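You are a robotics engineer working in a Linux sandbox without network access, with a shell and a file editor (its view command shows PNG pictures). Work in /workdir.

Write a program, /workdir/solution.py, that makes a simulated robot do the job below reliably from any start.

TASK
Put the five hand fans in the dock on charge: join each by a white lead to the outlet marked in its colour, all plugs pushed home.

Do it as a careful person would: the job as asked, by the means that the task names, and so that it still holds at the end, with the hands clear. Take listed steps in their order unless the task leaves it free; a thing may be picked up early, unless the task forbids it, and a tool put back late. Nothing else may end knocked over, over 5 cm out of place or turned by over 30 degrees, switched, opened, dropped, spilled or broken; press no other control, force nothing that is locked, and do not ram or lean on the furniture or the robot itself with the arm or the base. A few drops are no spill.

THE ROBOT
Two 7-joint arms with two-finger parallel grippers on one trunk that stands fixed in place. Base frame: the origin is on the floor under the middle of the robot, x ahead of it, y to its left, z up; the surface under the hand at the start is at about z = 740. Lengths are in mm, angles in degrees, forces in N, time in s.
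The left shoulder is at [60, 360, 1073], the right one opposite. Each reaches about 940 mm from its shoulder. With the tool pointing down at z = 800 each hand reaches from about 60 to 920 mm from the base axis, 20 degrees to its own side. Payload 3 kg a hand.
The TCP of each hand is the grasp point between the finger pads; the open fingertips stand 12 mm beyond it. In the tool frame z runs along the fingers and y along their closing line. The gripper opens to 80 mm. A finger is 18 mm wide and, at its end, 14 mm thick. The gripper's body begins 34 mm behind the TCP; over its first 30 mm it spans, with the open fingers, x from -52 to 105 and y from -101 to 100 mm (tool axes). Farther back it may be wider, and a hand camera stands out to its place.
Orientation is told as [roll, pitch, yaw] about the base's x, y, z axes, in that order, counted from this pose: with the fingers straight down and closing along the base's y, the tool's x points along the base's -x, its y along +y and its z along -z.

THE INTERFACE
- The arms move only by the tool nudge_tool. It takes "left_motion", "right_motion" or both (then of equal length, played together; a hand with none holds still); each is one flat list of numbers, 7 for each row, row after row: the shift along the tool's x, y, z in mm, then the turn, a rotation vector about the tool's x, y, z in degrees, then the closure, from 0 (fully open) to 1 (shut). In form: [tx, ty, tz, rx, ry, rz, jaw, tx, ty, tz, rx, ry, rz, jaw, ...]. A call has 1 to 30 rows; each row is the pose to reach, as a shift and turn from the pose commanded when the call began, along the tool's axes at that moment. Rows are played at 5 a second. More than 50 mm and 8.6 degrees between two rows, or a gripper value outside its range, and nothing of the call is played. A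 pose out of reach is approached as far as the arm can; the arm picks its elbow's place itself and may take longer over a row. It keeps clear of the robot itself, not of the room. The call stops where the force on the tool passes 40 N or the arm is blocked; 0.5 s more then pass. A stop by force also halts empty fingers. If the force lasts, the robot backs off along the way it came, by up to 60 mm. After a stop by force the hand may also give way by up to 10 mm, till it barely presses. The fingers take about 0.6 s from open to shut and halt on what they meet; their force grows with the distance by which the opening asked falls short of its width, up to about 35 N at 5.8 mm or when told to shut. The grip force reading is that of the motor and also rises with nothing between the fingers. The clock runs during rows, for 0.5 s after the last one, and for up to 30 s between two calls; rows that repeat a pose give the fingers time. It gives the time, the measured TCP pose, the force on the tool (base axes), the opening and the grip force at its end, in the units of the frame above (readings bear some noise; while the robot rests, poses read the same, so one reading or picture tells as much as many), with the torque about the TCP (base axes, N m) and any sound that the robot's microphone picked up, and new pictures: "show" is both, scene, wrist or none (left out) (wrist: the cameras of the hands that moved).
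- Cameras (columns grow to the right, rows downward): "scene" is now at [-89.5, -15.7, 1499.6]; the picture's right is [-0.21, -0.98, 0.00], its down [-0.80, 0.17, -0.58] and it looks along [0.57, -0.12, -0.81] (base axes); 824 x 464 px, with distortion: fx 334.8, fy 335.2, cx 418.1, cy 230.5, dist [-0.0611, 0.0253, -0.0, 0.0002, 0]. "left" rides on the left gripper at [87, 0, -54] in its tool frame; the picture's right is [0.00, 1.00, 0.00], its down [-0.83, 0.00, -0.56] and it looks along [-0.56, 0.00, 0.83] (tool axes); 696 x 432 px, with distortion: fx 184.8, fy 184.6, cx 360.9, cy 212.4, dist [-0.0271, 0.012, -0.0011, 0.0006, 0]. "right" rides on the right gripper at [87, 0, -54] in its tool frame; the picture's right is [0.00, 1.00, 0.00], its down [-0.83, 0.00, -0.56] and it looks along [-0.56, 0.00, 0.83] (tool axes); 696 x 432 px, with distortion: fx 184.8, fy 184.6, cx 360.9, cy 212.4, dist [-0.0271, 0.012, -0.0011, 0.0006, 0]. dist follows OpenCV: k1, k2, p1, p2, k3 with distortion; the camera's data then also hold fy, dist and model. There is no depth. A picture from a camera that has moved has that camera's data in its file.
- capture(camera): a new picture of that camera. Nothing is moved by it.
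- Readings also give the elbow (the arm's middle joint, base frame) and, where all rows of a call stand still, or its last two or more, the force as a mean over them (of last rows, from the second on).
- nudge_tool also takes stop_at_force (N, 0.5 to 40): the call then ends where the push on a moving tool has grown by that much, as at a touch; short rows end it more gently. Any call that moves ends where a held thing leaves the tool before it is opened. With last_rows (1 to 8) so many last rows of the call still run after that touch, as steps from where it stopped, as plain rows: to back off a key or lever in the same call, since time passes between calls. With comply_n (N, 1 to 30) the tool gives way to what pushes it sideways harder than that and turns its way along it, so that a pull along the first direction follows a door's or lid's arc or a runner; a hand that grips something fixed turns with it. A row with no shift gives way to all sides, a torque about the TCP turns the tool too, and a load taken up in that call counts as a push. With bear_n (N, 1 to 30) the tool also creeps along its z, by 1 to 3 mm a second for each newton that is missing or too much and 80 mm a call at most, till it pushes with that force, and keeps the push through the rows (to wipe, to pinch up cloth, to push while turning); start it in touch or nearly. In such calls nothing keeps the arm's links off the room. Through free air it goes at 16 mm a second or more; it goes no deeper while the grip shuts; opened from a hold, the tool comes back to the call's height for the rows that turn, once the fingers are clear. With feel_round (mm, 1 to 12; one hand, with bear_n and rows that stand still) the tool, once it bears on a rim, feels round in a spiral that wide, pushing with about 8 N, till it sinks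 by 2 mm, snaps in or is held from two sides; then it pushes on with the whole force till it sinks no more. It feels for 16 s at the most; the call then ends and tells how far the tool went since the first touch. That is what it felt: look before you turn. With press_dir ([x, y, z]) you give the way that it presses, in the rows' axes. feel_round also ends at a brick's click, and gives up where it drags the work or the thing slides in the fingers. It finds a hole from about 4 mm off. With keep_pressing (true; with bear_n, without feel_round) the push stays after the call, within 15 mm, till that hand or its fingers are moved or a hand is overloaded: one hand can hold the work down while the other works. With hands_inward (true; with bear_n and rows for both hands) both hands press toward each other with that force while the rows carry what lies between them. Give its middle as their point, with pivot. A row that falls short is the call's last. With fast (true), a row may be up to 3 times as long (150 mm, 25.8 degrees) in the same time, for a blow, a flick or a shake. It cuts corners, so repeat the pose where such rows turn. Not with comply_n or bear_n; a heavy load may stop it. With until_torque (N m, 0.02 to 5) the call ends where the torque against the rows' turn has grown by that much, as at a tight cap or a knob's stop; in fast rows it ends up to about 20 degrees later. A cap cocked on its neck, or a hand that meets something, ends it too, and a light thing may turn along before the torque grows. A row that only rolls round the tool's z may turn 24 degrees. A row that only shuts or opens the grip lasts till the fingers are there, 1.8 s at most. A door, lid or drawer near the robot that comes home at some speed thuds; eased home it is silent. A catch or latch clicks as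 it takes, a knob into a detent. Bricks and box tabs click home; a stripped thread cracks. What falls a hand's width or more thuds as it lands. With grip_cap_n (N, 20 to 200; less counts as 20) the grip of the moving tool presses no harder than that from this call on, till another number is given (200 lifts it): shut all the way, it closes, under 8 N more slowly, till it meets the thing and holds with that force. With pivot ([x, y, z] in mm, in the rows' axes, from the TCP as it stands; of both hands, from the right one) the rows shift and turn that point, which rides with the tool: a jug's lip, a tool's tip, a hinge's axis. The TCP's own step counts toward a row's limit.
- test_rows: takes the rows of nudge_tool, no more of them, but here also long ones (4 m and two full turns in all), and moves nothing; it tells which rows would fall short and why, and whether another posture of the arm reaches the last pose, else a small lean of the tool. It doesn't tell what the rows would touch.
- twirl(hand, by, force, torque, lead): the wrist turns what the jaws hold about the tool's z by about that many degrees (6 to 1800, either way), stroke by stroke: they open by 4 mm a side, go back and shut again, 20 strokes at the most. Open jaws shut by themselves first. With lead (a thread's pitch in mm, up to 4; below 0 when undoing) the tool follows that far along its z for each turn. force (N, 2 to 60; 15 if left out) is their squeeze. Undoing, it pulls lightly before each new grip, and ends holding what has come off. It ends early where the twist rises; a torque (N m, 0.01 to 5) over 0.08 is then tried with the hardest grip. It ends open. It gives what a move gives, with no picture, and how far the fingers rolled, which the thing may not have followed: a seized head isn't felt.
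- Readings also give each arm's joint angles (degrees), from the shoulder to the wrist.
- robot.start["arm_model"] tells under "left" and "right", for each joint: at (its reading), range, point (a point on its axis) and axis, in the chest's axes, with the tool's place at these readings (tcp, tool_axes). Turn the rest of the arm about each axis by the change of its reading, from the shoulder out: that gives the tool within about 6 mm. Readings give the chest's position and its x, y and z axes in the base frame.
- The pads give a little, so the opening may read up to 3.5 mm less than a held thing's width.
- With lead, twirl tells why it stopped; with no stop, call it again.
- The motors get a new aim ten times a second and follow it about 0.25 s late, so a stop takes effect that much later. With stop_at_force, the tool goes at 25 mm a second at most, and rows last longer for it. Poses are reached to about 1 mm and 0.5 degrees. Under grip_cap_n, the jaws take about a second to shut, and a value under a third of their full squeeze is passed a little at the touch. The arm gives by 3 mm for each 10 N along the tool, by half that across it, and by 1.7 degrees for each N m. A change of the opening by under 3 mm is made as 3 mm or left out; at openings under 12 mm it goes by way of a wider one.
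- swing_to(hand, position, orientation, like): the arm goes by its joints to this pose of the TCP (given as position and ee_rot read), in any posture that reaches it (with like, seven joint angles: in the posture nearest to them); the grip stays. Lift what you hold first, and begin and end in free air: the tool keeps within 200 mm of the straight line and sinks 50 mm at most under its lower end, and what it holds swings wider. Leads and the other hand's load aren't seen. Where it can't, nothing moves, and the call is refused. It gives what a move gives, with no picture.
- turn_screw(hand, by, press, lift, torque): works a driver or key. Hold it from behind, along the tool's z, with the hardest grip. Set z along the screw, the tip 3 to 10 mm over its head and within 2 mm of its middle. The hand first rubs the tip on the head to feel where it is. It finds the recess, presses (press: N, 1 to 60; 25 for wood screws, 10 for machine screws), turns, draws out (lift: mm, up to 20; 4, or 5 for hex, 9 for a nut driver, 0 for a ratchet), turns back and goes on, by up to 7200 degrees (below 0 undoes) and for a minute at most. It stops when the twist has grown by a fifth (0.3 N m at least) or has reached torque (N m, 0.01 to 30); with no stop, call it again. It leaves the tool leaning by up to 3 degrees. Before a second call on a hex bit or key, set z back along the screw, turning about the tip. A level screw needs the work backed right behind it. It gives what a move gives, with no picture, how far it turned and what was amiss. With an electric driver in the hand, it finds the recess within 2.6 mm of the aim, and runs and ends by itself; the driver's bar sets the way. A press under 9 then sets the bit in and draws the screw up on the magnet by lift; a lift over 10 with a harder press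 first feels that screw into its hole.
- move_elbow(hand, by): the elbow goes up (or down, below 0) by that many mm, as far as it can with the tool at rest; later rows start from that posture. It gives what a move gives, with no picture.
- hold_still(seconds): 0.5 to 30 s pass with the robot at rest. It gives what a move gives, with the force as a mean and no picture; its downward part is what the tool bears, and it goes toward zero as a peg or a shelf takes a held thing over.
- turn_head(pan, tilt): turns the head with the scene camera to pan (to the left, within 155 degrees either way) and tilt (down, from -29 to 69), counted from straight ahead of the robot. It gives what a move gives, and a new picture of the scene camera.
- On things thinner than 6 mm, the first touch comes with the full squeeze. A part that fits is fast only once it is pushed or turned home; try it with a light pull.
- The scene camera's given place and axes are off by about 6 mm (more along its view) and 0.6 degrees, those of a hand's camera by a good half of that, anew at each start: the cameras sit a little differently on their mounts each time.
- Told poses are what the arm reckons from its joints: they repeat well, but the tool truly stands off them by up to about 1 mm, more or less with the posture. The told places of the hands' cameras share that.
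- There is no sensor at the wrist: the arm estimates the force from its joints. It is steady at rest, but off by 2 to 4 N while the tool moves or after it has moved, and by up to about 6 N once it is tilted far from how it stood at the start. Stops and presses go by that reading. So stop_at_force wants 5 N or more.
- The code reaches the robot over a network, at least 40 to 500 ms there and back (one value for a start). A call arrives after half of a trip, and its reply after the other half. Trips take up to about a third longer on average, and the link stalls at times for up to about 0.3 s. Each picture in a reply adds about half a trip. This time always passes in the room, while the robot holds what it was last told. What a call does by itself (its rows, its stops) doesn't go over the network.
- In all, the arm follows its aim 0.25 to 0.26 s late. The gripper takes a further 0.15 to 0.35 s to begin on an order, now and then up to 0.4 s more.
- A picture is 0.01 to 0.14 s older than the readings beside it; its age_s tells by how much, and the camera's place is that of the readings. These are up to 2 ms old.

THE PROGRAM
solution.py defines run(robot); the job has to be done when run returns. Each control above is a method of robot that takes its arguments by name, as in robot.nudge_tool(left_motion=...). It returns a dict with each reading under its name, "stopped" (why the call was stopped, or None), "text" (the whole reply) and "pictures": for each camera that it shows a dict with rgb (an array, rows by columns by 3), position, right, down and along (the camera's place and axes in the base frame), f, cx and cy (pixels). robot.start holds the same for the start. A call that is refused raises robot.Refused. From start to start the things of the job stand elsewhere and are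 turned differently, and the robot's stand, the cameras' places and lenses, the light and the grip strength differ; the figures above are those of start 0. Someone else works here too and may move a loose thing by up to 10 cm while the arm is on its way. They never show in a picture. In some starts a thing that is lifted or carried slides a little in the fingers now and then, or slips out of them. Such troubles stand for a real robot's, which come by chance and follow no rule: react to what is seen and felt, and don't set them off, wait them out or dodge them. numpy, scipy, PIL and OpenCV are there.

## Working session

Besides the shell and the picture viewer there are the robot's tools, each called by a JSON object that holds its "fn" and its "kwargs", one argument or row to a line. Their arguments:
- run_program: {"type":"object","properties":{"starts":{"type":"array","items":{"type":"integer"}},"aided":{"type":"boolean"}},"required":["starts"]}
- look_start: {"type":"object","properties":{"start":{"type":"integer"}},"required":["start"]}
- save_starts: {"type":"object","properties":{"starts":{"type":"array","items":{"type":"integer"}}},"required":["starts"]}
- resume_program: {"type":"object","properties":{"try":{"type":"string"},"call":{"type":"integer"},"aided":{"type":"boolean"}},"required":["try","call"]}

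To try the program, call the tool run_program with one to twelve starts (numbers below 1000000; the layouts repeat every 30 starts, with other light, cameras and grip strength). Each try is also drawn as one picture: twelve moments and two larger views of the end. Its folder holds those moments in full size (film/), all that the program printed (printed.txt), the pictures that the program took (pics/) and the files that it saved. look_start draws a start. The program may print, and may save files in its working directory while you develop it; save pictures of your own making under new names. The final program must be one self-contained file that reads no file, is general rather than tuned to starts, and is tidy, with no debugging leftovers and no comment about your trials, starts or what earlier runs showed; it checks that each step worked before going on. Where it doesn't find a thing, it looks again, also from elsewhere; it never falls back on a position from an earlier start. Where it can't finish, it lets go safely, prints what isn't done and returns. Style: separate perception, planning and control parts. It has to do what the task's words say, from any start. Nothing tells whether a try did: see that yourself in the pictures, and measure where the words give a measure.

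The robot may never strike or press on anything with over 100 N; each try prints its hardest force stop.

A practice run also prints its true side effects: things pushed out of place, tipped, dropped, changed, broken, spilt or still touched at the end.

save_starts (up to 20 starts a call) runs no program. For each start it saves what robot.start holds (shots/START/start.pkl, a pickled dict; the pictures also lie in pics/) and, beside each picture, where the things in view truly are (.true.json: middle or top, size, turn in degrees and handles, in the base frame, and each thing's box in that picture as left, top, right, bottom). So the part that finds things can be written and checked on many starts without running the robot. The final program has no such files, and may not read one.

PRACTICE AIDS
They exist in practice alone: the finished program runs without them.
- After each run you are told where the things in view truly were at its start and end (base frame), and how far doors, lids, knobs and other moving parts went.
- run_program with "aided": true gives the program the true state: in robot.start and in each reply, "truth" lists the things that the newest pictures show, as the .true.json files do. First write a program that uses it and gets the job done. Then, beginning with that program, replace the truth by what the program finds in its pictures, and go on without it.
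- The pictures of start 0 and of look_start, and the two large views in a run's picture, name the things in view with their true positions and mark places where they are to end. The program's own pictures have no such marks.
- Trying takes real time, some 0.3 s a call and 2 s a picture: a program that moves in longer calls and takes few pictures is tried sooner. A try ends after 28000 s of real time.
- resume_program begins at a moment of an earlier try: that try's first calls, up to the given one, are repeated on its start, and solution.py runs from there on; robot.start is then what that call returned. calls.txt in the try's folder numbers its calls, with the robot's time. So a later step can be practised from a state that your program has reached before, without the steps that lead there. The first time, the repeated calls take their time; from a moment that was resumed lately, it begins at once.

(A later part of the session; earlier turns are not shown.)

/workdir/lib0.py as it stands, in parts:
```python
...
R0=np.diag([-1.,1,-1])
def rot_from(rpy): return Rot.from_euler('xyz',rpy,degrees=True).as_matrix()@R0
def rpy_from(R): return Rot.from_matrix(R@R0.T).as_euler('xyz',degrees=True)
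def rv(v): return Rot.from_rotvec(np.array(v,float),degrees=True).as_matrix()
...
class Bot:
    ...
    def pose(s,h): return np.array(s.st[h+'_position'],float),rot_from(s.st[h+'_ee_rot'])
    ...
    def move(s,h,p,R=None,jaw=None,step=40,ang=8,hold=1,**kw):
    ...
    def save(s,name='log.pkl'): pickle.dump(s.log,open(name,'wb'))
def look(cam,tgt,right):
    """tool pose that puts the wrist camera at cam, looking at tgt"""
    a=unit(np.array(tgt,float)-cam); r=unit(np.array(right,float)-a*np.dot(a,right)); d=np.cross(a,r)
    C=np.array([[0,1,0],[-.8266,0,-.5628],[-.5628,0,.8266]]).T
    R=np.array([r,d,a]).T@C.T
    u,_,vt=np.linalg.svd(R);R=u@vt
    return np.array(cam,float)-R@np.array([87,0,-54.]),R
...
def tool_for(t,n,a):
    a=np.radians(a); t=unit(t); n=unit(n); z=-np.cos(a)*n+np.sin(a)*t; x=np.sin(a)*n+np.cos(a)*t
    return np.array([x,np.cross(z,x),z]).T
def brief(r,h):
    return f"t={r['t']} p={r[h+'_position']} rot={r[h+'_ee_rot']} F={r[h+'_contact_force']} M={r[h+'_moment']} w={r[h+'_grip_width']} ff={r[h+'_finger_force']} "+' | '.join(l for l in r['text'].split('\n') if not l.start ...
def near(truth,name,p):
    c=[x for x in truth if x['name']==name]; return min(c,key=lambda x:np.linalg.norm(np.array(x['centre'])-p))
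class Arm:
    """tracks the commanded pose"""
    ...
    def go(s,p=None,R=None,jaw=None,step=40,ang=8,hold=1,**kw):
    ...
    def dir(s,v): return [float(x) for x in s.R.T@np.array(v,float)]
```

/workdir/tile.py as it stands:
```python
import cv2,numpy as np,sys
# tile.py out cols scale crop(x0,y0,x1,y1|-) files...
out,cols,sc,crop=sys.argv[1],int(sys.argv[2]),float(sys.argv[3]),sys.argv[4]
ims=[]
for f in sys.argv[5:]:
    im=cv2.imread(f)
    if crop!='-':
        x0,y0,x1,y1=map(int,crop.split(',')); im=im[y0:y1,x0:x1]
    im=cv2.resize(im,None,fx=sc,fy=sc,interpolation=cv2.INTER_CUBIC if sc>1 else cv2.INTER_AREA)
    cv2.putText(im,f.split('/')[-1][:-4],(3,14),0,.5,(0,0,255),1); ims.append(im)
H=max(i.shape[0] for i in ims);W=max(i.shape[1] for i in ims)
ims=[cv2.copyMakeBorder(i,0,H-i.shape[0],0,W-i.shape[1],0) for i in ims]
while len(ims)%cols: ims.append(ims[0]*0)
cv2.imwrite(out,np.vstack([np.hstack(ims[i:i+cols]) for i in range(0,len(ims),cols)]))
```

{"fn": "resume_program", "kwargs": {
  "try": "runs/009_start1",
  "call": 67,
  "aided": true
}}

```text
start 1: the program ran to its end; ended at 227 s after 95 calls; force stops 0; side effects: charging lead2 a is still touched; picture: runs/010_start1/film.png
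truly, at the start (base frame, mm): white lead middle [512.0, 276.0, 742.0]; large plug middle [489.0, 167.0, 744.0], turned 178.0 degrees; small plug middle [527.0, 166.0, 744.0], turned 178.0 degrees; white lead middle [392.0, 355.0, 742.0]; large plug middle [431.0, 252.0, 744.0], turned -149.0 degrees; small plug middle [464.0, 271.0, 744.0], turned -149.0 degrees; white lead middle [457.0, 0.0, 742.0]; large plug middle [414.0, 100.0, 744.0], turned 19.0 degrees; small plug middle [450.0, 113.0, 744.0], turned 19.0 degrees; white lead middle [508.0, -308.0, 742.0]; large plug middle [488.0, -199.0, 744.0], turned 0.0 degrees; small plug middle [526.0, -198.0, 744.0], turned 0.0 degrees; white lead middle [434.0, -386.0, 742.0]; large plug middle [406.0, -278.0, 744.0], turned 5.0 degrees; small plug middle [444.0, -275.0, 744.0], turned 5.0 degrees; yellow hand fan middle [647.0, 210.0, 769.0], turned -90.0 degrees
truly, at the end (base frame, mm): white lead middle [512.0, 276.0, 742.0]; large plug middle [489.0, 167.0, 744.0], turned 177.0 degrees; small plug middle [527.0, 166.0, 744.0], turned 178.0 degrees; white lead middle [574.0, 134.0, 789.0]; large plug middle [525.0, 81.0, 812.0], turned 90.0 degrees; small plug middle [484.0, 223.0, 747.0], turned 44.0 degrees; white lead middle [457.0, 0.0, 742.0]; large plug middle [414.0, 100.0, 744.0], turned 19.0 degrees; small plug middle [450.0, 113.0, 744.0], turned 19.0 degrees; white lead middle [508.0, -308.0, 742.0]; large plug middle [488.0, -199.0, 744.0], turned 0.0 degrees; small plug middle [526.0, -198.0, 744.0], turned 0.0 degrees; white lead middle [434.0, -386.0, 742.0]; large plug middle [406.0, -278.0, 744.0], turned 5.0 degrees; small plug middle [444.0, -275.0, 744.0], turned 5.0 degrees; blue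 hand fan middle [647.0, 100.0, 769.0], turned -90.0 degrees
0 0 0 [-0.3 -0.3  2. ] [  0.2  -0.4 -10.1] True [-0.1, -0.3, 15.2] True ([520.0, 81.0, 813.0], 90.0, 1)
0 0 0 [0.  0.2 2.5] [  0.3  -0.1 -10.1] True [-0.2, -2.1, 13.3] True ([520.0, 81.0, 813.0], 90.0, 1)
0 0.5 0 [0.1 0.9 2.5] [  0.1  -0.2 -10.1] True [-0.1, 0.4, 15.5] True ([520.0, 81.0, 813.0], 90.0, 1)
0 1 0 [ 0.7 -0.1  2.3] [ 0.4 -0.2 -9.9] True [-2.5, -1.0, 13.9] True ([521.0, 81.0, 813.0], 90.0, 1)
0 1.5 0 [1.2 0.6 2.3] [  0.9  -0.2 -10.1] True [-3.8, 0.3, 15.0] True ([521.0, 80.0, 813.0], 90.0, 3)
0 -0.5 0 [-0.2  0.7  2.5] [ -0.2  -0.3 -10. ] True [0.5, 0.7, 12.9] True ([520.0, 81.0, 813.0], 90.0, 1)
0 -1 0 [-1.3  0.4  2.1] [ -0.8  -0.3 -10. ] True [0.2, -1.1, 12.6] True ([519.0, 81.0, 813.0], 90.0, 2)
0 -1.5 0 [-2.   0.   2.6] [ -1.2  -0.3 -10.3] True [0.2, -0.3, 13.8] True ([519.0, 81.0, 813.0], 90.0, 4)
0 0 0.5 [0.1 1.2 2.4] [ -0.5   0.1 -10.3] True [-3.4, -0.8, 12.4] True ([520.0, 81.0, 814.0], 90.0, 1)
0 0 1 [0.3 1.3 2.4] [ 0.2  1.3 -1.4] False [-1.1, 1.2, -0.7] False ([520.0, 81.0, 813.0], 90.0, 2)
0 0 1.5 [0.3 1.6 1.7] [ 0.1  1.8 -1.5] False [-0.5, 0.5, 0.2] False ([520.0, 82.0, 813.0], 90.0, 2)
0 0 -0.5 [-0.2 -0.1  1.7] [ -0.5  -0.5 -10.6] True [-0.4, 1.5, 14.7] True ([520.0, 80.0, 813.0], 90.0, 1)
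0 0 -1 [-0.1 -1.1  1.5] [ -0.2  -0.8 -10.6] True [0.0, 1.0, 15.0] True ([519.0, 79.0, 813.0], 90.0, 1)
0 0 -1.5 [-0.6 -1.3  1.5] [ -0.3  -0.7 -10.5] True [-1.5, 2.0, 14.7] True ([520.0, 79.0, 813.0], 90.0, 1)
4 0 0 [-0.4  0.1  1.2] [ -0.6  -0.3 -10.4] True [-2.1, -0.3, 13.9] True ([522.0, 80.0, 813.0], 90.0, 3)
-4 0 0 [-0.4  0.4  1.1] [-0.3 -0.  -9.2] True [-1.2, 2.1, -7.5] True ([518.0, 80.0, 816.0], 90.0, 4)
8 0 0 [ 0.3 -0.1  4.1] [-0.5 -0.7 -5.9] False [-3.7, 1.6, 18.1] False ([524.0, 81.0, 815.0], 90.0, 7)
-8 0 0 [ 0.  -0.2  3.9] [-0.7  0.3 -3.7] False [-1.4, 0.7, 3.4] False ([517.0, 79.0, 813.0], 90.0, 10)
12 0 0 [ 0.6 -0.3  1. ] [ 0.  -0.4 -3. ] False [-0.5, 1.0, 2.0] False ([525.0, 81.0, 812.0], 90.0, 12)
```

```bash
cd /workdir
cat > solution.py <<'E'
exec(open('/workdir/lib0.py').read())
def run(robot):
    b=Bot(robot); h='left'; up=np.array([0,0,1.]); A=Arm(b,h)
    def tr(tag='x'):
        r=robot.capture(camera=h); b.log.append((tag,h,r,b.st)); x=near(r['truth'],'small plug',b.pose(h)[0]); f=[(t['centre'],t['yaw'],t['tilt']) for t in r['truth'] if 'fan' in t['name']]
        print('    ',x['centre'],x['yaw'],x['tilt'],x['foot_top_z'],f); return x
    b.move('right',[550,-400,1050],rot_from([0,0,0]))
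    P=near(robot.start['truth'],'small plug',[464,271,744]); y=np.radians(P['yaw']); t=np.array([-np.sin(y),np.cos(y),0])
    R=tool_for(t,up,45); tcp=np.array(P['centre'],float)+t*(-3); tcp[2]=756
    A.go(tcp+[0,0,120],R,jaw=1-23/80); A.go(tcp+[0,0,10]); r=A.go(tcp,step=4); print(brief(r,h))
    r=A.go(jaw=1,hold=3); print(brief(r,h)); tr('closed')
    A.go(tcp+[0,0,100]); tr('lifted')
    R=tool_for([0,0,-1],[-1,0,0],45)
    A.go([600,210,870],R); r=A.go([626,210,825],R); print(brief(r,h)); x=tr('over')
    d=np.array([637.5,210,0])-x['centre']; d[2]=0
    r=A.go(A.p+d); print(brief(r,h)); tr()
    r=A.go(A.p+[0,0,-30],step=1.5,stop_at_force=15); print(brief(r,h)); tr()
    if 'snap' not in r['text']:
        r=A.go(hold=2,bear_n=15,feel_round=3,press_dir=A.dir([0,0,-1])); print(brief(r,h)); tr()
    r=A.go(A.p+[0,0,-10],step=1.5,stop_at_force=22); print(brief(r,h)); tr()
    b.save()
E
```

```text
(no output)
```

{"fn": "run_program", "kwargs": {
  "starts": [1],
  "aided": true
}}

```text
start 1: the program ran to its end; ended at 38 s after 19 calls; force stops 0; side effects: charging lead2 b is still touched; picture: runs/011_start1/film.png
truly, at the start (base frame, mm): white lead middle [512.0, 276.0, 742.0]; large plug middle [489.0, 167.0, 744.0], turned 178.0 degrees; small plug middle [527.0, 166.0, 744.0], turned 178.0 degrees; white lead middle [392.0, 355.0, 742.0]; large plug middle [431.0, 252.0, 744.0], turned -149.0 degrees; small plug middle [464.0, 271.0, 744.0], turned -149.0 degrees; white lead middle [457.0, 0.0, 742.0]; large plug middle [414.0, 100.0, 744.0], turned 19.0 degrees; small plug middle [450.0, 113.0, 744.0], turned 19.0 degrees; white lead middle [508.0, -308.0, 742.0]; large plug middle [488.0, -199.0, 744.0], turned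 0.0 degrees; small plug middle [526.0, -198.0, 744.0], turned 0.0 degrees; white lead middle [434.0, -386.0, 742.0]; large plug middle [406.0, -278.0, 744.0], turned 5.0 degrees; small plug middle [444.0, -275.0, 744.0], turned 5.0 degrees; yellow hand fan middle [647.0, 210.0, 769.0], turned -90.0 degrees
truly, at the end (base frame, mm): white lead middle [512.0, 276.0, 742.0]; large plug middle [489.0, 167.0, 744.0], turned 178.0 degrees; small plug middle [527.0, 166.0, 744.0], turned 178.0 degrees; white lead middle [592.0, 280.0, 775.0]; small plug middle [637.0, 211.0, 794.0], turned 91.0 degrees; white lead middle [457.0, 0.0, 742.0]; large plug middle [414.0, 100.0, 744.0], turned 19.0 degrees; small plug middle [450.0, 113.0, 744.0], turned 19.0 degrees; white lead middle [508.0, -308.0, 742.0]; large plug middle [488.0, -199.0, 744.0], turned 0.0 degrees; small plug middle [526.0, -198.0, 744.0], turned 0.0 degrees; white lead middle [434.0, -386.0, 742.0]; large plug middle [406.0, -278.0, 744.0], turned 5.0 degrees; small plug middle [444.0, -275.0, 744.0], turned 5.0 degrees; yellow hand fan middle [647.0, 211.0, 769.0], turned -90.0 degrees; blue hand fan middle [647.0, 100.0, 769.0], turned -90.0 degrees
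t=8.5 p=[462.4, 273.1, 756.1] rot=[-0.3, 45.0, 120.8] F=[-1.3, 1.9, -0.8] M=[-0.09, -0.15, 0.2] w=22.9 ff=0.1 
t=10.3 p=[462.4, 273.1, 756.1] rot=[-0.3, 45.0, 120.8] F=[-1.2, 1.8, -0.7] M=[-0.09, -0.13, 0.18] w=12.2 ff=28.2 
     [464.0, 271.0, 744.0] -149.0 90 [740.0, 747.0] [([647.0, 210.0, 769.0], -90.0, 0)]
     [464.0, 271.0, 844.0] -149.0 90 [840.0, 847.0] [([647.0, 210.0, 769.0], -90.0, 0)]
t=17.7 p=[625.4, 210.1, 824.6] rot=[0.0, -45.0, 0.1] F=[-1.3, 0.4, -0.7] M=[-0.11, 0.14, 0.07] w=12.2 ff=27.7 
     [638.0, 211.0, 822.0] 91.0 0 [802.0, 842.0] [([647.0, 210.0, 769.0], -90.0, 0)]
t=18.9 p=[625.5, 209.1, 824.8] rot=[0.0, -45.0, 0.1] F=[-0.6, 0.8, -1.8] M=[-0.16, 0.08, -0.01] w=12.2 ff=27.7 
     [638.0, 210.0, 822.0] 91.0 0 [802.0, 842.0] [([647.0, 210.0, 769.0], -90.0, 0)]
t=23.9 p=[625.6, 209.3, 799.8] rot=[0.0, -45.4, 0.1] F=[-0.8, -0.1, 11.7] M=[0.11, -0.02, 0.15] w=12.2 ff=27.5 
     [638.0, 210.0, 797.0] 91.0 2 [777.0, 818.0] [([647.0, 210.0, 769.0], -90.0, 0)]
t=35.6 p=[624.8, 210.5, 797.9] rot=[-0.8, -44.9, 1.2] F=[-0.5, 0.2, -0.6] M=[-0.18, -0.13, -0.12] w=12.2 ff=27.5 the left tool went since the first touch: [-0.8, 1.3, -1.8] | stopped in row 3 (left hand): it sank and bears again, or is held from two sides; the commanded pose is now the measured one
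     [637.0, 211.0, 797.0] 91.0 3 [777.0, 818.0] [([646.0, 210.0, 769.0], -90.0, 0)]
t=38.0 p=[624.6, 210.5, 794.3] rot=[-0.9, -45.4, 1.2] F=[-1.5, -2.1, 14.7] M=[0.06, -0.12, 0.03] w=12.2 ff=27.9 heard: snap
     [637.0, 211.0, 794.0] 91.0 1 [773.0, 814.0] [([647.0, 211.0, 769.0], -90.0, 0)]
```

```bash
cd /workdir/runs/011_start1/pics; python3 /workdir/tile.py /workdir/v/m.png 3 3.5 285,190,440,350 $(ls 0*png | grep -v ^000 | sed -n '1p;2p;3p;5p;6p;7p'); cat ../calls.txt | tr '\n' ';'
```

```text
1 1.6 s nudge_tool;2 5.6 s nudge_tool;3 7.1 s nudge_tool;4 8.5 s nudge_tool;5 10.3 s nudge_tool;6 10.4 s capture;7 11.9 s nudge_tool;8 12.0 s capture;9 16.5 s nudge_tool;10 17.7 s nudge_tool;11 17.9 s capture;12 18.9 s nudge_tool;13 19.1 s capture;14 23.9 s nudge_tool;15 24.1 s capture;16 35.6 s nudge_tool;17 35.7 s capture;18 38.0 s nudge_tool;19 38.1 s capture;
```

View /workdir/v/m.png

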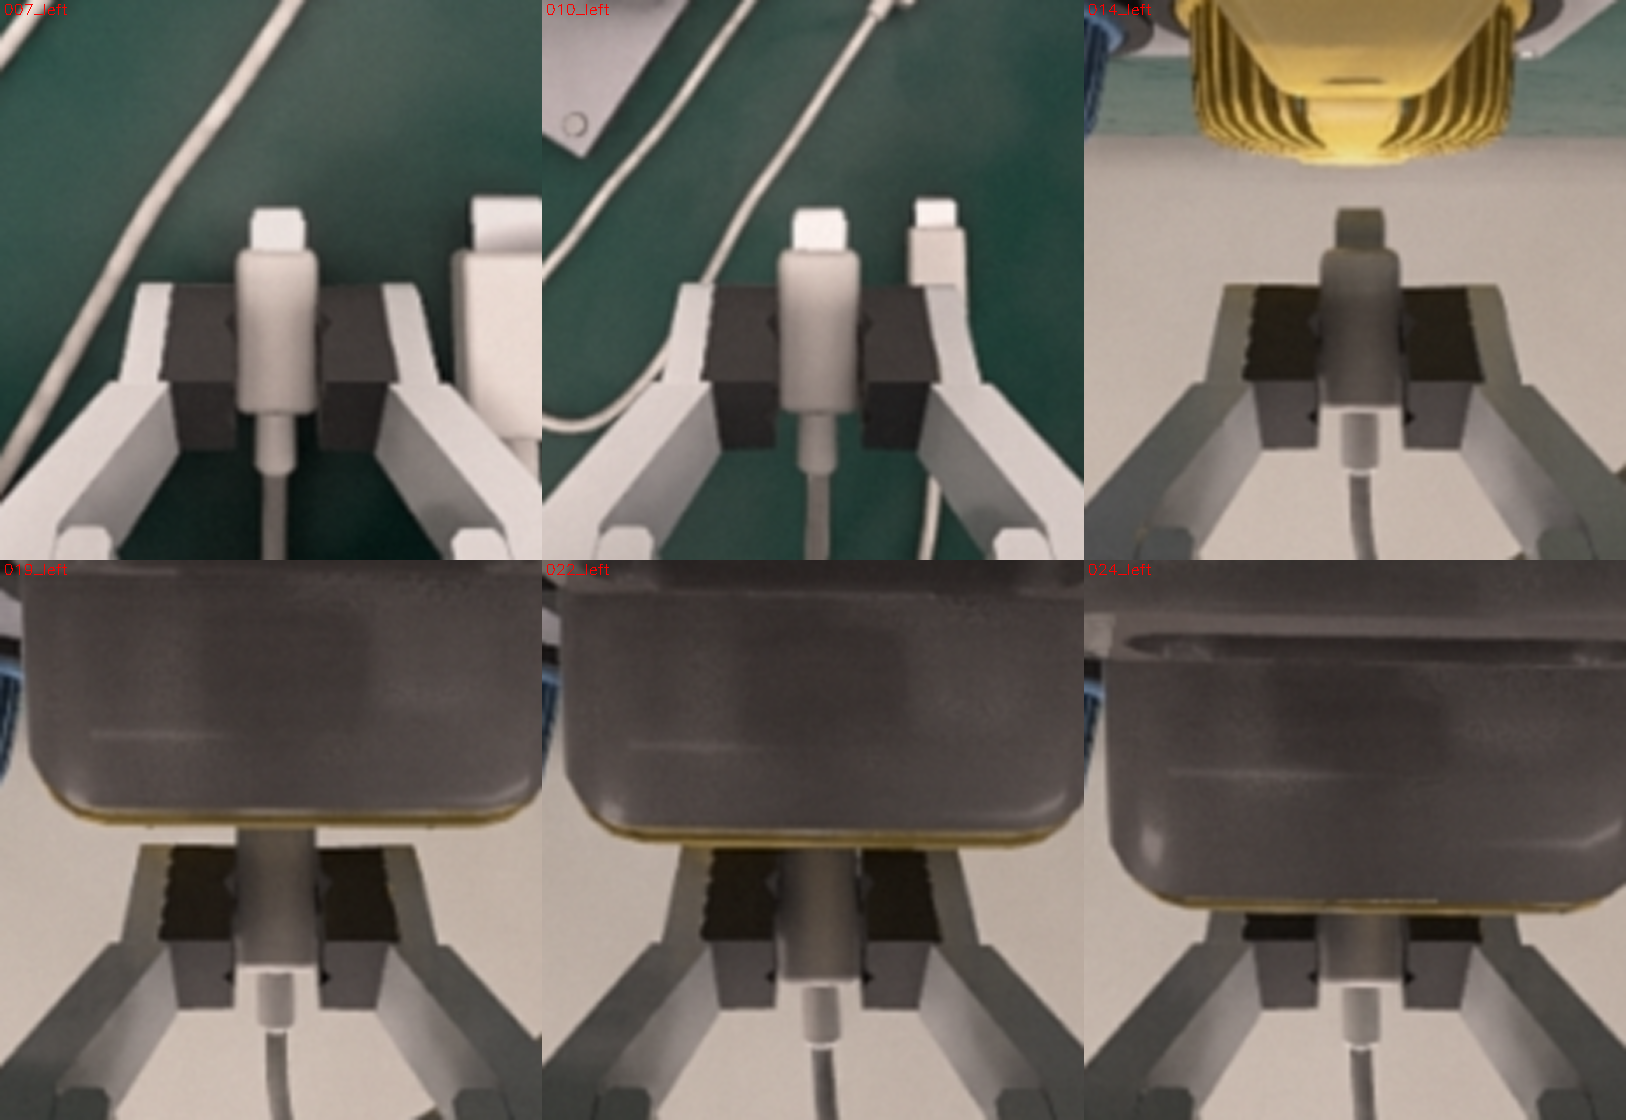

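```bash
cd /workdir
cat > solution.py <<'E'
exec(open('/workdir/lib0.py').read())
def run(robot):
    b=Bot(robot); h='left'; up=np.array([0,0,1.]); A=Arm(b,h,1)
    def tr(tag='x'):
        r=robot.capture(camera=h); b.log.append((tag,h,r,b.st)); x=near(r['truth'],'small plug',b.pose(h)[0]); p,R=b.pose(h)
        print('    ',x['centre'],x['yaw'],x['tilt'],x['foot_top_z'],(R.T@(x['centre']-p)).round(1)); return x
    R=rot_from([0,-15,0]); tip=np.array([7.8,0,24.7])
    A.go([550,45,870],R); 
    p=np.array([552,45,769.5])-R@tip
    A.go(p+[0,0,15]); r=A.go(p,step=5); print(brief(r,h)); tr()
    for i in range(8):
        r=A.go(A.p+[-2.5,0,0],step=1.5,hold=2); print(r['left_position'],r['left_contact_force'],r['left_grip_width']); tr()
    A.go(A.p+[8,0,0]); tr(); A.go(A.p+[0,0,50]); tr()
    b.save()
E
```

```text
(no output)
```

{"fn": "resume_program", "kwargs": {
  "try": "runs/011_start1",
  "call": 8,
  "aided": true
}}

```text
start 1: the program ran to its end; ended at 35 s after 24 calls; force stops 0; side effects: charging lead2 b is still touched; picture: runs/012_start1/film.png
truly, at the start (base frame, mm): white lead middle [512.0, 276.0, 742.0]; large plug middle [489.0, 167.0, 744.0], turned 178.0 degrees; small plug middle [527.0, 166.0, 744.0], turned 178.0 degrees; white lead middle [392.0, 355.0, 742.0]; large plug middle [431.0, 252.0, 744.0], turned -149.0 degrees; small plug middle [464.0, 271.0, 744.0], turned -149.0 degrees; white lead middle [457.0, 0.0, 742.0]; large plug middle [414.0, 100.0, 744.0], turned 19.0 degrees; small plug middle [450.0, 113.0, 744.0], turned 19.0 degrees; white lead middle [508.0, -308.0, 742.0]; large plug middle [488.0, -199.0, 744.0], turned 0.0 degrees; small plug middle [526.0, -198.0, 744.0],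 turned 0.0 degrees; white lead middle [434.0, -386.0, 742.0]; large plug middle [406.0, -278.0, 744.0], turned 5.0 degrees; small plug middle [444.0, -275.0, 744.0], turned 5.0 degrees; yellow hand fan middle [647.0, 210.0, 769.0], turned -90.0 degrees
truly, at the end (base frame, mm): white lead middle [512.0, 276.0, 742.0]; large plug middle [489.0, 167.0, 744.0], turned 178.0 degrees; small plug middle [527.0, 166.0, 744.0], turned 178.0 degrees; white lead middle [563.0, 140.0, 801.0]; large plug middle [436.0, 225.0, 745.0], turned 61.0 degrees; small plug middle [553.0, 46.0, 837.0], turned 90.0 degrees; white lead middle [457.0, 0.0, 742.0]; large plug middle [414.0, 100.0, 744.0], turned 19.0 degrees; small plug middle [450.0, 113.0, 744.0], turned 19.0 degrees; white lead middle [508.0, -308.0, 742.0]; large plug middle [488.0, -199.0, 744.0], turned 0.0 degrees; small plug middle [526.0, -198.0, 744.0], turned 0.0 degrees; white lead middle [434.0, -386.0, 742.0]; large plug middle [406.0, -278.0, 744.0], turned 5.0 degrees; small plug middle [444.0, -275.0, 744.0], turned 5.0 degrees; blue hand fan middle [647.0, 100.0, 769.0], turned -90.0 degrees
t=19.3 p=[553.2, 44.3, 795.5] rot=[0.1, -14.8, 0.3] F=[0.6, 2.2, -2.3] M=[-0.2, 0.13, 0.19] w=12.2 ff=28.3 
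     [562.0, 45.0, 787.0] 91.0 30 [767.0, 806.0] [-6.3  0.6 10.5]
[551.2, 44.3, 795.9] [1.0, 1.6, -1.4] 12.2
     [560.0, 45.0, 787.0] 91.0 30 [767.0, 806.0] [-6.2  0.6 10.9]
[548.7, 44.5, 795.3] [-0.4, 1.2, -1.5] 12.2
     [558.0, 45.0, 787.0] 91.0 30 [767.0, 806.0] [-6.9  0.4 10.4]
[546.5, 44.5, 795.6] [1.6, 0.3, -1.5] 12.2
     [556.0, 45.0, 786.0] 91.0 30 [767.0, 806.0] [-6.7  0.4 11.7]
[545.0, 44.9, 796.1] [3.8, 1.2, -0.5] 12.2
     [554.0, 45.0, 787.0] 91.0 26 [767.0, 807.0] [-6.3  0.1 11.1]
[541.9, 45.4, 795.6] [4.5, 0.7, -0.5] 12.2
     [552.0, 46.0, 787.0] 90.0 20 [766.0, 807.0] [-7.5  0.5 10.9]
[540.1, 45.0, 795.7] [6.7, 1.5, 0.9] 12.2
     [551.0, 46.0, 787.0] 90.0 15 [767.0, 808.0] [-8.3  0.9 11.2]
[538.0, 45.2, 796.1] [4.8, 1.7, 1.2] 12.2
     [549.0, 46.0, 787.0] 90.0 9 [767.0, 808.0] [-8.3  0.7 11.7]
[535.5, 45.1, 796.0] [4.6, 1.2, 1.3] 12.2
     [547.0, 46.0, 788.0] 90.0 4 [767.0, 808.0] [-9.   0.8 10.7]
     [553.0, 45.0, 787.0] 90.0 5 [766.0, 807.0] [-9.  -0.1 10.8]
     [553.0, 46.0, 837.0] 90.0 5 [816.0, 857.0] [-9.2  0.7 11. ]
```

```bash
cd /workdir
cat > solution.py <<'E'
exec(open('/workdir/lib0.py').read())
def run(robot):
    b=Bot(robot); h='left'; up=np.array([0,0,1.]); A=Arm(b,h,1); B=Arm(b,'right',0)
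    p,R=look(np.array([450,-60,1000.]),[420,300,900],[1,0,0]); B.go([480,-300,1050]); B.go(p,R); print(p,rpy_from(R))
    def tr(tag='x'):
        r=robot.capture(camera='right'); b.log.append((tag,'right',r,b.st))
        print('    ',[(x['centre'],x['yaw'],x['tilt']) for x in r['truth'] if x['name']=='large plug'][1:2])
    tr()
    for z in (950,1050,1130,1200):
        A.go([440,300,z],hold=3); tr()
    A.go(R=rot_from([0,-45,0]),hold=5); tr()
    A.go([440,300,1080],hold=3); tr()
    A.go([500,280,1000],hold=3); tr()
    A.go([600,230,880],hold=3); tr()
    b.save()
E
```

```text
(no output)
```

{"fn": "resume_program", "kwargs": {
  "try": "runs/011_start1",
  "call": 8,
  "aided": true
}}

```text
start 1: the program ran to its end; ended at 38 s after 19 calls; force stops 0; side effects: charging lead2 b is still touched; picture: runs/013_start1/film.png
truly, at the start (base frame, mm): white lead middle [512.0, 276.0, 742.0]; large plug middle [489.0, 167.0, 744.0], turned 178.0 degrees; small plug middle [527.0, 166.0, 744.0], turned 178.0 degrees; white lead middle [392.0, 355.0, 742.0]; large plug middle [431.0, 252.0, 744.0], turned -149.0 degrees; small plug middle [464.0, 271.0, 744.0], turned -149.0 degrees; white lead middle [457.0, 0.0, 742.0]; large plug middle [414.0, 100.0, 744.0], turned 19.0 degrees; small plug middle [450.0, 113.0, 744.0], turned 19.0 degrees; white lead middle [508.0, -308.0, 742.0]; large plug middle [488.0, -199.0, 744.0], turned 0.0 degrees; small plug middle [526.0, -198.0, 744.0], turned 0.0 degrees; white lead middle [434.0, -386.0, 742.0]; large plug middle [406.0, -278.0, 744.0], turned 5.0 degrees; small plug middle [444.0, -275.0, 744.0], turned 5.0 degrees; yellow hand fan middle [647.0, 210.0, 769.0], turned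 -90.0 degrees
truly, at the end (base frame, mm): white lead middle [512.0, 276.0, 742.0]; large plug middle [489.0, 167.0, 744.0], turned 178.0 degrees; small plug middle [527.0, 166.0, 744.0], turned 178.0 degrees; white lead middle [629.0, 261.0, 802.0]; large plug middle [497.0, 304.0, 751.0], turned -179.0 degrees; small plug middle [612.0, 231.0, 875.0], turned 91.0 degrees; white lead middle [457.0, 0.0, 742.0]; large plug middle [414.0, 100.0, 744.0], turned 19.0 degrees; small plug middle [450.0, 113.0, 744.0], turned 19.0 degrees; white lead middle [508.0, -308.0, 742.0]; large plug middle [488.0, -199.0, 744.0], turned 0.0 degrees; white lead middle [434.0, -386.0, 742.0]; large plug middle [406.0, -278.0, 744.0], turned 5.0 degrees; small plug middle [444.0, -275.0, 744.0], turned 5.0 degrees; yellow hand fan middle [647.0, 210.0, 769.0], turned -90.0 degrees; blue hand fan middle [647.0, 100.0, 769.0], turned -90.0 degrees
[442.50871248  18.78213743 935.02111548] [-176.19095877   71.18862387   98.02994728]
     [([431.0, 252.0, 744.0], -149.0, 90)]
     [([431.0, 252.0, 745.0], -150.0, 89)]
     [([428.0, 249.0, 756.0], 115.0, 61)]
     [([418.0, 293.0, 763.0], 42.0, 13)]
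     [([410.0, 371.0, 830.0], 38.0, 4)]
     [([473.0, 329.0, 881.0], -36.0, 2)]
     [([475.0, 311.0, 763.0], -38.0, 3)]
     [([494.0, 308.0, 757.0], -29.0, 58)]
     [([497.0, 304.0, 751.0], -179.0, 96)]
```

```bash
cd /workdir/runs/013_start1/pics; python3 /workdir/tile.py /workdir/v/m.png 3 1.3 170,10,570,350 $(ls 0*png | grep -v ^000)
```

```text
(no output)
```

View /workdir/v/m.png

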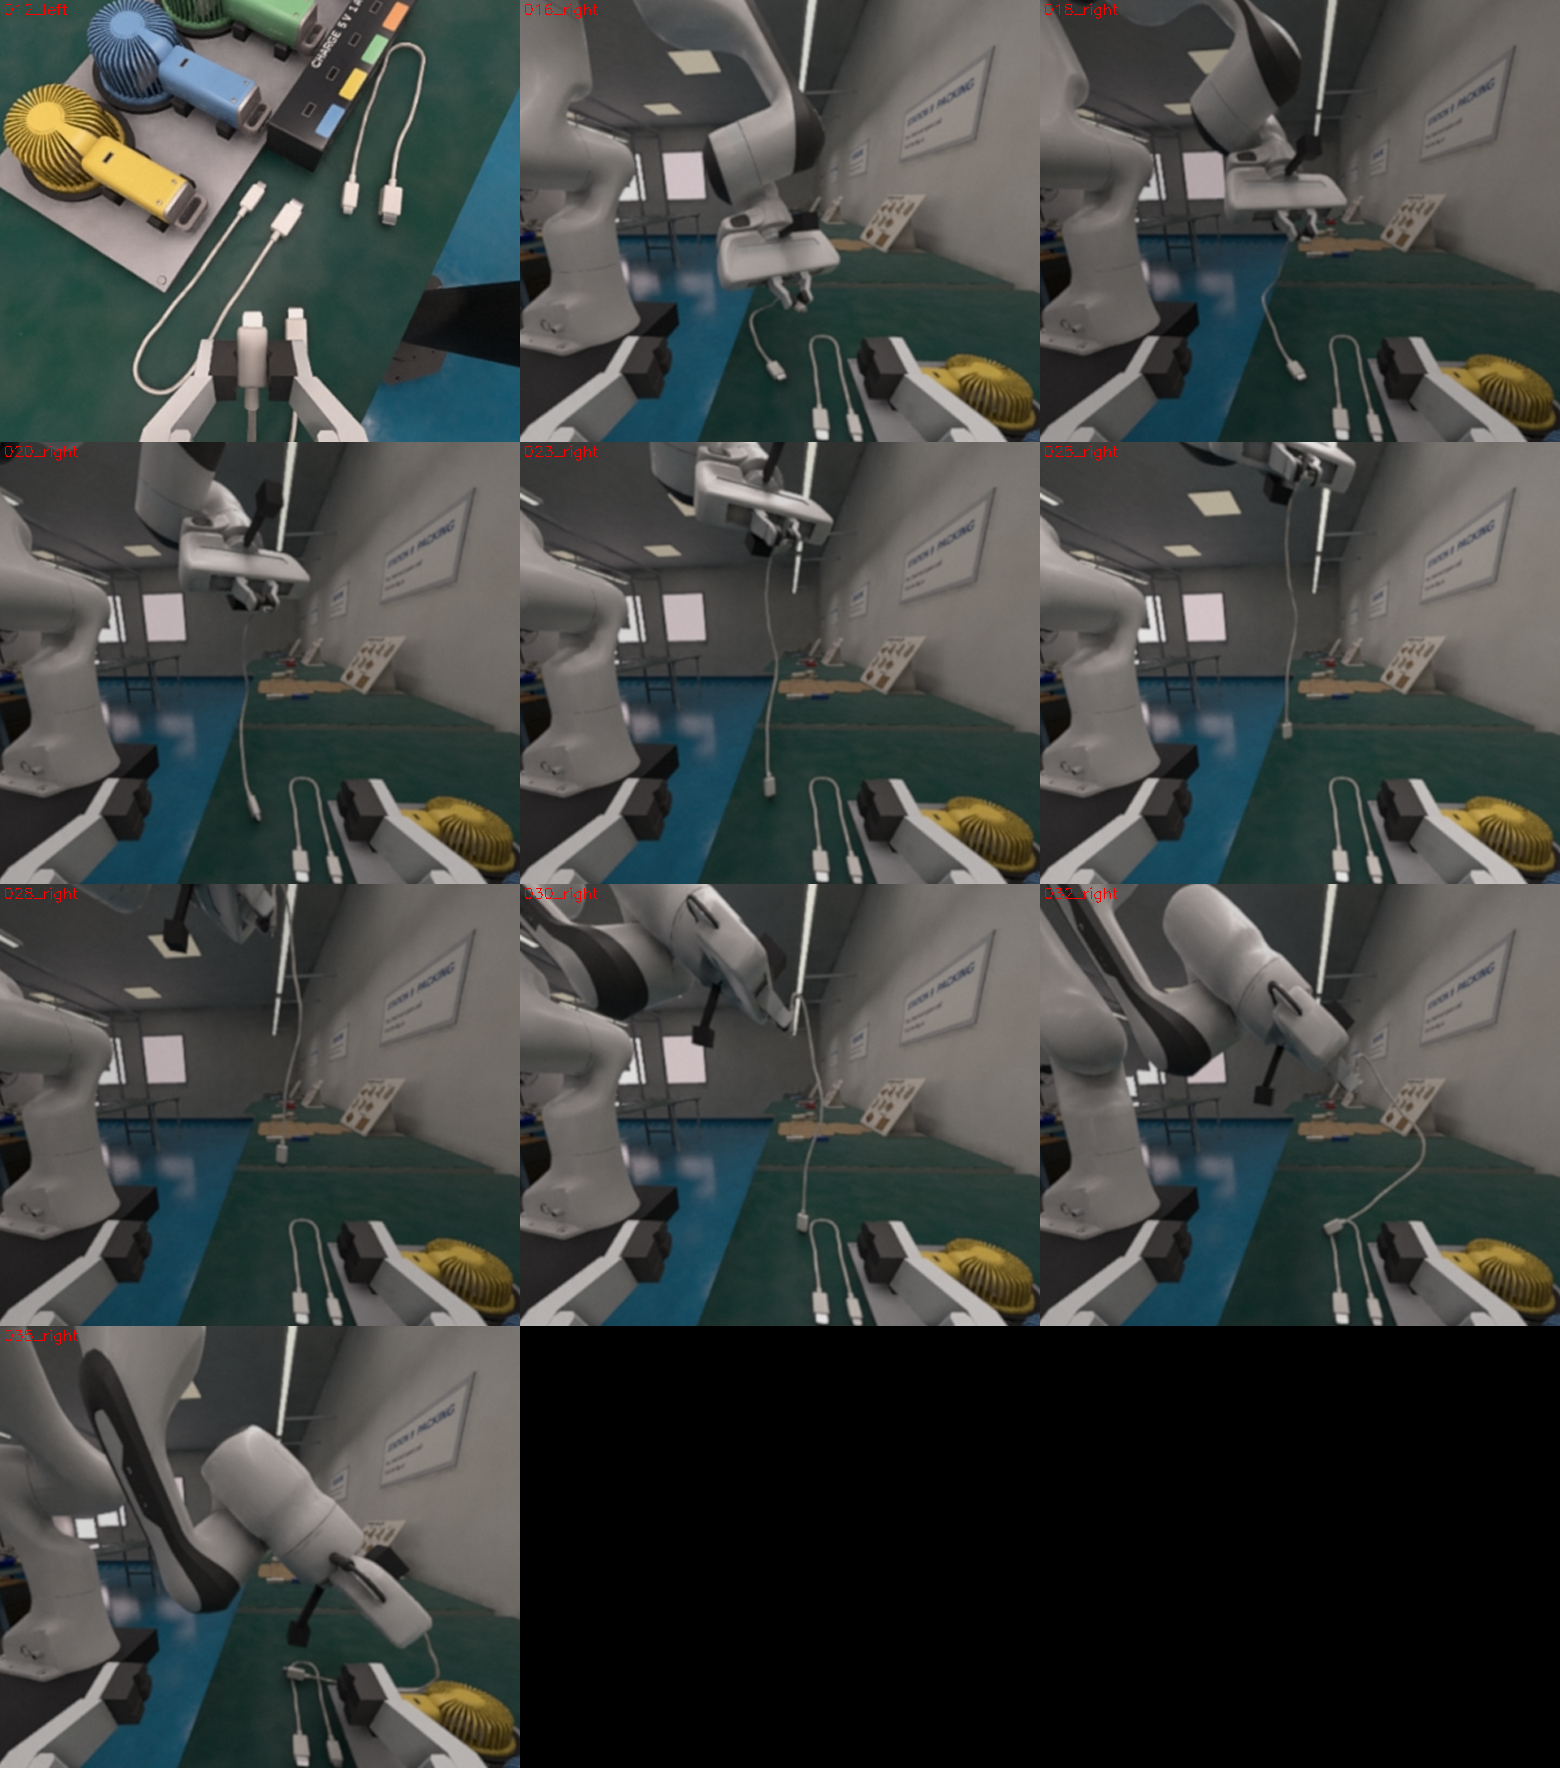

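```bash
cd /workdir
cat > lib1.py <<'E'
exec(open('/workdir/lib0.py').read())
from scipy.spatial.transform import Slerp
UP=np.array([0,0,1.]); SIDE={'left':1,'right':-1}; OTHER={'left':'right','right':'left'}
def ori(yaw=0,tilt=0,roll=0):
    return rv([0,0,yaw])@rv([roll,0,0])@rv([0,-tilt,0])@R0
class Two:
    def __init__(s,robot):
        s.r=robot; s.st=robot.start; s.cmd={h:s.pose(h) for h in SIDE}; s.jaw={h:min(1,max(0,1-s.st[h+'_grip_width']/80)) for h in SIDE}; s.log=[]
    def pose(s,h): return np.array(s.st[h+'_position'],float),rot_from(s.st[h+'_ee_rot'])
    def go(s,*ways,step=40,hold=1,**kw):
        hands=sorted({h for w in ways for h in w}); cur=dict(s.cmd); seq=[]
        for w in ways:
            nxt={h:w.get(h,cur[h]) for h in hands}
            rot={h:Rot.from_matrix(cur[h][1].T@nxt[h][1]).as_rotvec(degrees=True) for h in hands}
            n=max(1,int(np.ceil(max(max(np.linalg.norm(nxt[h][0]-cur[h][0])/step,np.linalg.norm(rot[h])/8) for h in hands))))
            for i in range(1,n+1): seq.append({h:(cur[h][0]+(nxt[h][0]-cur[h][0])*i/n,cur[h][1]@rv(rot[h]*i/n)) for h in hands})
            cur=nxt
        seq+=[seq[-1]]*hold
        for k in range(0,len(seq),21):
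            part=seq[k:k+21]; a={}
            for h in hands:
                p,R=s.cmd[h]; a[h+'_motion']=[float(x) for q in part for x in list(R.T@(q[h][0]-p))+list(Rot.from_matrix(R.T@q[h][1]).as_rotvec(degrees=True))+[s.jaw[h]]]
            r=s.st=s.r.nudge_tool(**a,**kw)
            ex=[l for l in r['text'].split('\n') if not l.startswith(('left_','right_','chest','head','t:','stops so','pictures','left joints','right joints'))]
            if ex: print('   !',r['t'],' | '.join(ex)[:200])
            for h in hands:
                s.cmd[h]=part[-1][h]; e=np.linalg.norm(s.pose(h)[0]-s.cmd[h][0])
                if r['stopped'] or 'bear_n' in kw: s.cmd[h]=s.pose(h)
                elif e>4: print('   short',h,e.round(1),s.cmd[h][0].round()); s.cmd[h]=s.pose(h)
            if r['stopped']: break
        return r
    def grip(s,h,width,hold=3):
        s.jaw[h]=1-width/80; return s.go({h:s.cmd[h]},hold=hold)[h+'_grip_width']
    def cap(s,cam,tag=''):
        r=s.r.capture(camera=cam); s.log.append((tag,cam,r,s.st)); return r
    def save(s,name='log.pkl'): pickle.dump(s.log,open(name,'wb'))
E
cat > solution.py <<'E'
exec(open('/workdir/lib1.py').read())
def run(robot):
    T=Two(robot); V=lambda *a:np.array(a,float)
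    def tr(cam,name,p,tag=''):
        r=T.cap(cam,tag); x=near(r['truth'],name,p); print(tag,r['t'],x['centre'],x['yaw'],x['tilt']); return x
    P=near(robot.start['truth'],'large plug',[414,100,744]); c=V(*P['centre']); R=ori(P['yaw']-90)
    T.jaw['left']=1-28/80
    T.go({'left':(c+[0,0,120],R),'right':(V(480,-330,1000),ori(90,35))}); T.go({'left':(V(c[0],c[1],753.5),R)},step=20); print(T.grip('left',0))
    T.go({'left':(c+[0,0,150],R)},{'left':(V(430,20,1250),ori(-90))},step=30)
    H=V(430,0,880)
    x=tr('right','small plug',H,'hang'); x=tr('right','small plug',H,'hang')
    for i in range(2):
        d=(0-x['yaw']+90)%180-90; p,R=T.cmd['left']; q=V(*x['centre']); Q=rv([0,0,d])
        T.go({'left':(H+Q@(p-q),Q@R)},hold=3); x=tr('right','small plug',H,'turned')
    q=V(*x['centre'])
    for az in (60,120):
        R=ori(az,35); T.go({'right':(q+rv([0,0,az])@V(-50,0,85),R)}); tr('right','small plug',H,'view')
    R=ori(90,33,17); g=q-R@V(-4,0,7)+[0,0,0]
    T.jaw['right']=1-50/80
    T.go({'right':(g+[0,-45,0],R)}); tr('right','small plug',H,'pre'); T.cap('scene')
    T.go({'right':(g,R)},step=10); tr('right','small plug',H,'at'); T.cap('scene')
    print(T.grip('right',0,hold=5)); x=tr('right','small plug',H,'closed'); p,R=T.pose('right'); print(R.T@(x['centre']-p))
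    T.save()
E
```

```text
(no output)
```

{"fn": "run_program", "kwargs": {
  "starts": [1],
  "aided": true
}}

```text
start 1: the program crashed; ended at 12 s after 5 calls; force stops 0; side effects: charging lead3 a is still touched; picture: runs/014_start1/film.png
truly, at the start (base frame, mm): white lead middle [512.0, 276.0, 742.0]; large plug middle [489.0, 167.0, 744.0], turned 178.0 degrees; small plug middle [527.0, 166.0, 744.0], turned 178.0 degrees; white lead middle [392.0, 355.0, 742.0]; large plug middle [431.0, 252.0, 744.0], turned -149.0 degrees; small plug middle [464.0, 271.0, 744.0], turned -149.0 degrees; white lead middle [457.0, 0.0, 742.0]; large plug middle [414.0, 100.0, 744.0], turned 19.0 degrees; small plug middle [450.0, 113.0, 744.0], turned 19.0 degrees; white lead middle [508.0, -308.0, 742.0]; large plug middle [488.0, -199.0, 744.0], turned 0.0 degrees; small plug middle [526.0, -198.0, 744.0], turned 0.0 degrees; white lead middle [434.0, -386.0, 742.0]; large plug middle [406.0, -278.0, 744.0], turned 5.0 degrees; small plug middle [444.0, -275.0, 744.0], turned 5.0 degrees; yellow hand fan middle [647.0, 210.0, 769.0], turned -90.0 degrees
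truly, at the end (base frame, mm): white lead middle [512.0, 276.0, 742.0]; large plug middle [489.0, 167.0, 744.0], turned 178.0 degrees; small plug middle [527.0, 166.0, 744.0], turned 178.0 degrees; white lead middle [392.0, 355.0, 742.0]; large plug middle [431.0, 252.0, 744.0], turned -149.0 degrees; small plug middle [464.0, 271.0, 744.0], turned -149.0 degrees; white lead middle [429.0, -16.0, 1081.0]; large plug middle [431.0, 21.0, 1242.0], turned 1.0 degrees; small plug middle [450.0, 19.0, 889.0], turned -173.0 degrees; white lead middle [508.0, -308.0, 742.0]; large plug middle [488.0, -199.0, 744.0], turned 0.0 degrees; small plug middle [526.0, -198.0, 744.0], turned 0.0 degrees; white lead middle [434.0, -386.0, 742.0]; large plug middle [406.0, -278.0, 744.0], turned 5.0 degrees; small plug middle [444.0, -275.0, 744.0], turned 5.0 degrees; orange hand fan middle [647.0, -230.0, 769.0], turned -90.0 degrees
16.1
Traceback (most recent call last):
  File "solution.py", line 11, in run
    x=tr('right','small plug',H,'hang'); x=tr('right','small plug',H,'hang')
  File "solution.py", line 5, in tr
    r=T.cap(cam,tag); x=near(r['truth'],name,p); print(tag,r['t'],x['centre'],x['yaw'],x['tilt']); return x
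                                                           ~^^^^^
KeyError: 't'
```

```bash
cd /workdir; sed -i "s/print(tag,r\['t'\],/print(tag,/" solution.py
```

```text
(no output)
```

{"fn": "run_program", "kwargs": {
  "starts": [1],
  "aided": true
}}

```text
start 1: the program ran to its end; ended at 28 s after 22 calls; force stops 0; side effects: charging lead3 a is still touched; charging lead3 b is still touched; charging lead3 is still touched; picture: runs/015_start1/film.png
truly, at the start (base frame, mm): white lead middle [512.0, 276.0, 742.0]; large plug middle [489.0, 167.0, 744.0], turned 178.0 degrees; small plug middle [527.0, 166.0, 744.0], turned 178.0 degrees; white lead middle [392.0, 355.0, 742.0]; large plug middle [431.0, 252.0, 744.0], turned -149.0 degrees; small plug middle [464.0, 271.0, 744.0], turned -149.0 degrees; white lead middle [457.0, 0.0, 742.0]; large plug middle [414.0, 100.0, 744.0], turned 19.0 degrees; small plug middle [450.0, 113.0, 744.0], turned 19.0 degrees; white lead middle [508.0, -308.0, 742.0]; large plug middle [488.0, -199.0, 744.0], turned 0.0 degrees; small plug middle [526.0, -198.0, 744.0], turned 0.0 degrees; white lead middle [434.0, -386.0, 742.0]; large plug middle [406.0, -278.0, 744.0], turned 5.0 degrees; small plug middle [444.0, -275.0, 744.0], turned 5.0 degrees; yellow hand fan middle [647.0, 210.0, 769.0], turned -90.0 degrees
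truly, at the end (base frame, mm): white lead middle [512.0, 276.0, 742.0]; large plug middle [489.0, 167.0, 744.0], turned 178.0 degrees; small plug middle [527.0, 166.0, 744.0], turned 178.0 degrees; white lead middle [392.0, 355.0, 742.0]; large plug middle [431.0, 252.0, 744.0], turned -149.0 degrees; small plug middle [464.0, 271.0, 744.0], turned -149.0 degrees; white lead middle [412.0, -20.0, 1075.0]; large plug middle [426.0, 28.0, 1237.0], turned -3.0 degrees; small plug middle [420.0, -21.0, 877.0], turned 171.0 degrees; white lead middle [508.0, -308.0, 742.0]; large plug middle [488.0, -199.0, 744.0], turned 0.0 degrees; small plug middle [526.0, -198.0, 744.0], turned 0.0 degrees; white lead middle [434.0, -386.0, 742.0]; large plug middle [406.0, -278.0, 744.0], turned 5.0 degrees; small plug middle [444.0, -275.0, 744.0], turned 5.0 degrees; green hand fan middle [647.0, -10.0, 769.0], turned -90.0 degrees
16.1
hang [434.0, 23.0, 889.0] -175.0 15
hang [434.0, 17.0, 888.0] -175.0 14
turned [430.0, -24.0, 876.0] 178.0 9
turned [427.0, -33.0, 879.0] 179.0 5
view [427.0, -33.0, 879.0] 179.0 5
view [427.0, -33.0, 879.0] 179.0 5
pre [427.0, -33.0, 879.0] 179.0 5
at [425.0, -30.0, 878.0] 168.0 6
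0.0
closed [420.0, -21.0, 877.0] 171.0 5
[-11.19613397   6.08955361  17.07934193]
```

```bash
cd /workdir/runs/015_start1/pics; python3 /workdir/tile.py /workdir/v/m.png 3 1.2 130,20,600,380 $(ls 0*png | grep -v ^000 | tail -9); cat ../calls.txt | tr '\n' ';'
```

```text
1 3.2 s nudge_tool;2 5.2 s nudge_tool;3 7.1 s nudge_tool;4 11.5 s nudge_tool;5 11.6 s capture;6 11.8 s capture;7 13.3 s nudge_tool;8 13.4 s capture;9 14.9 s nudge_tool;10 15.0 s capture;11 17.3 s nudge_tool;12 17.4 s capture;13 19.9 s nudge_tool;14 20.0 s capture;15 21.9 s nudge_tool;16 22.0 s capture;17 22.2 s capture;18 24.1 s nudge_tool;19 24.2 s capture;20 24.4 s capture;21 27.3 s nudge_tool;22 27.4 s capture;
```

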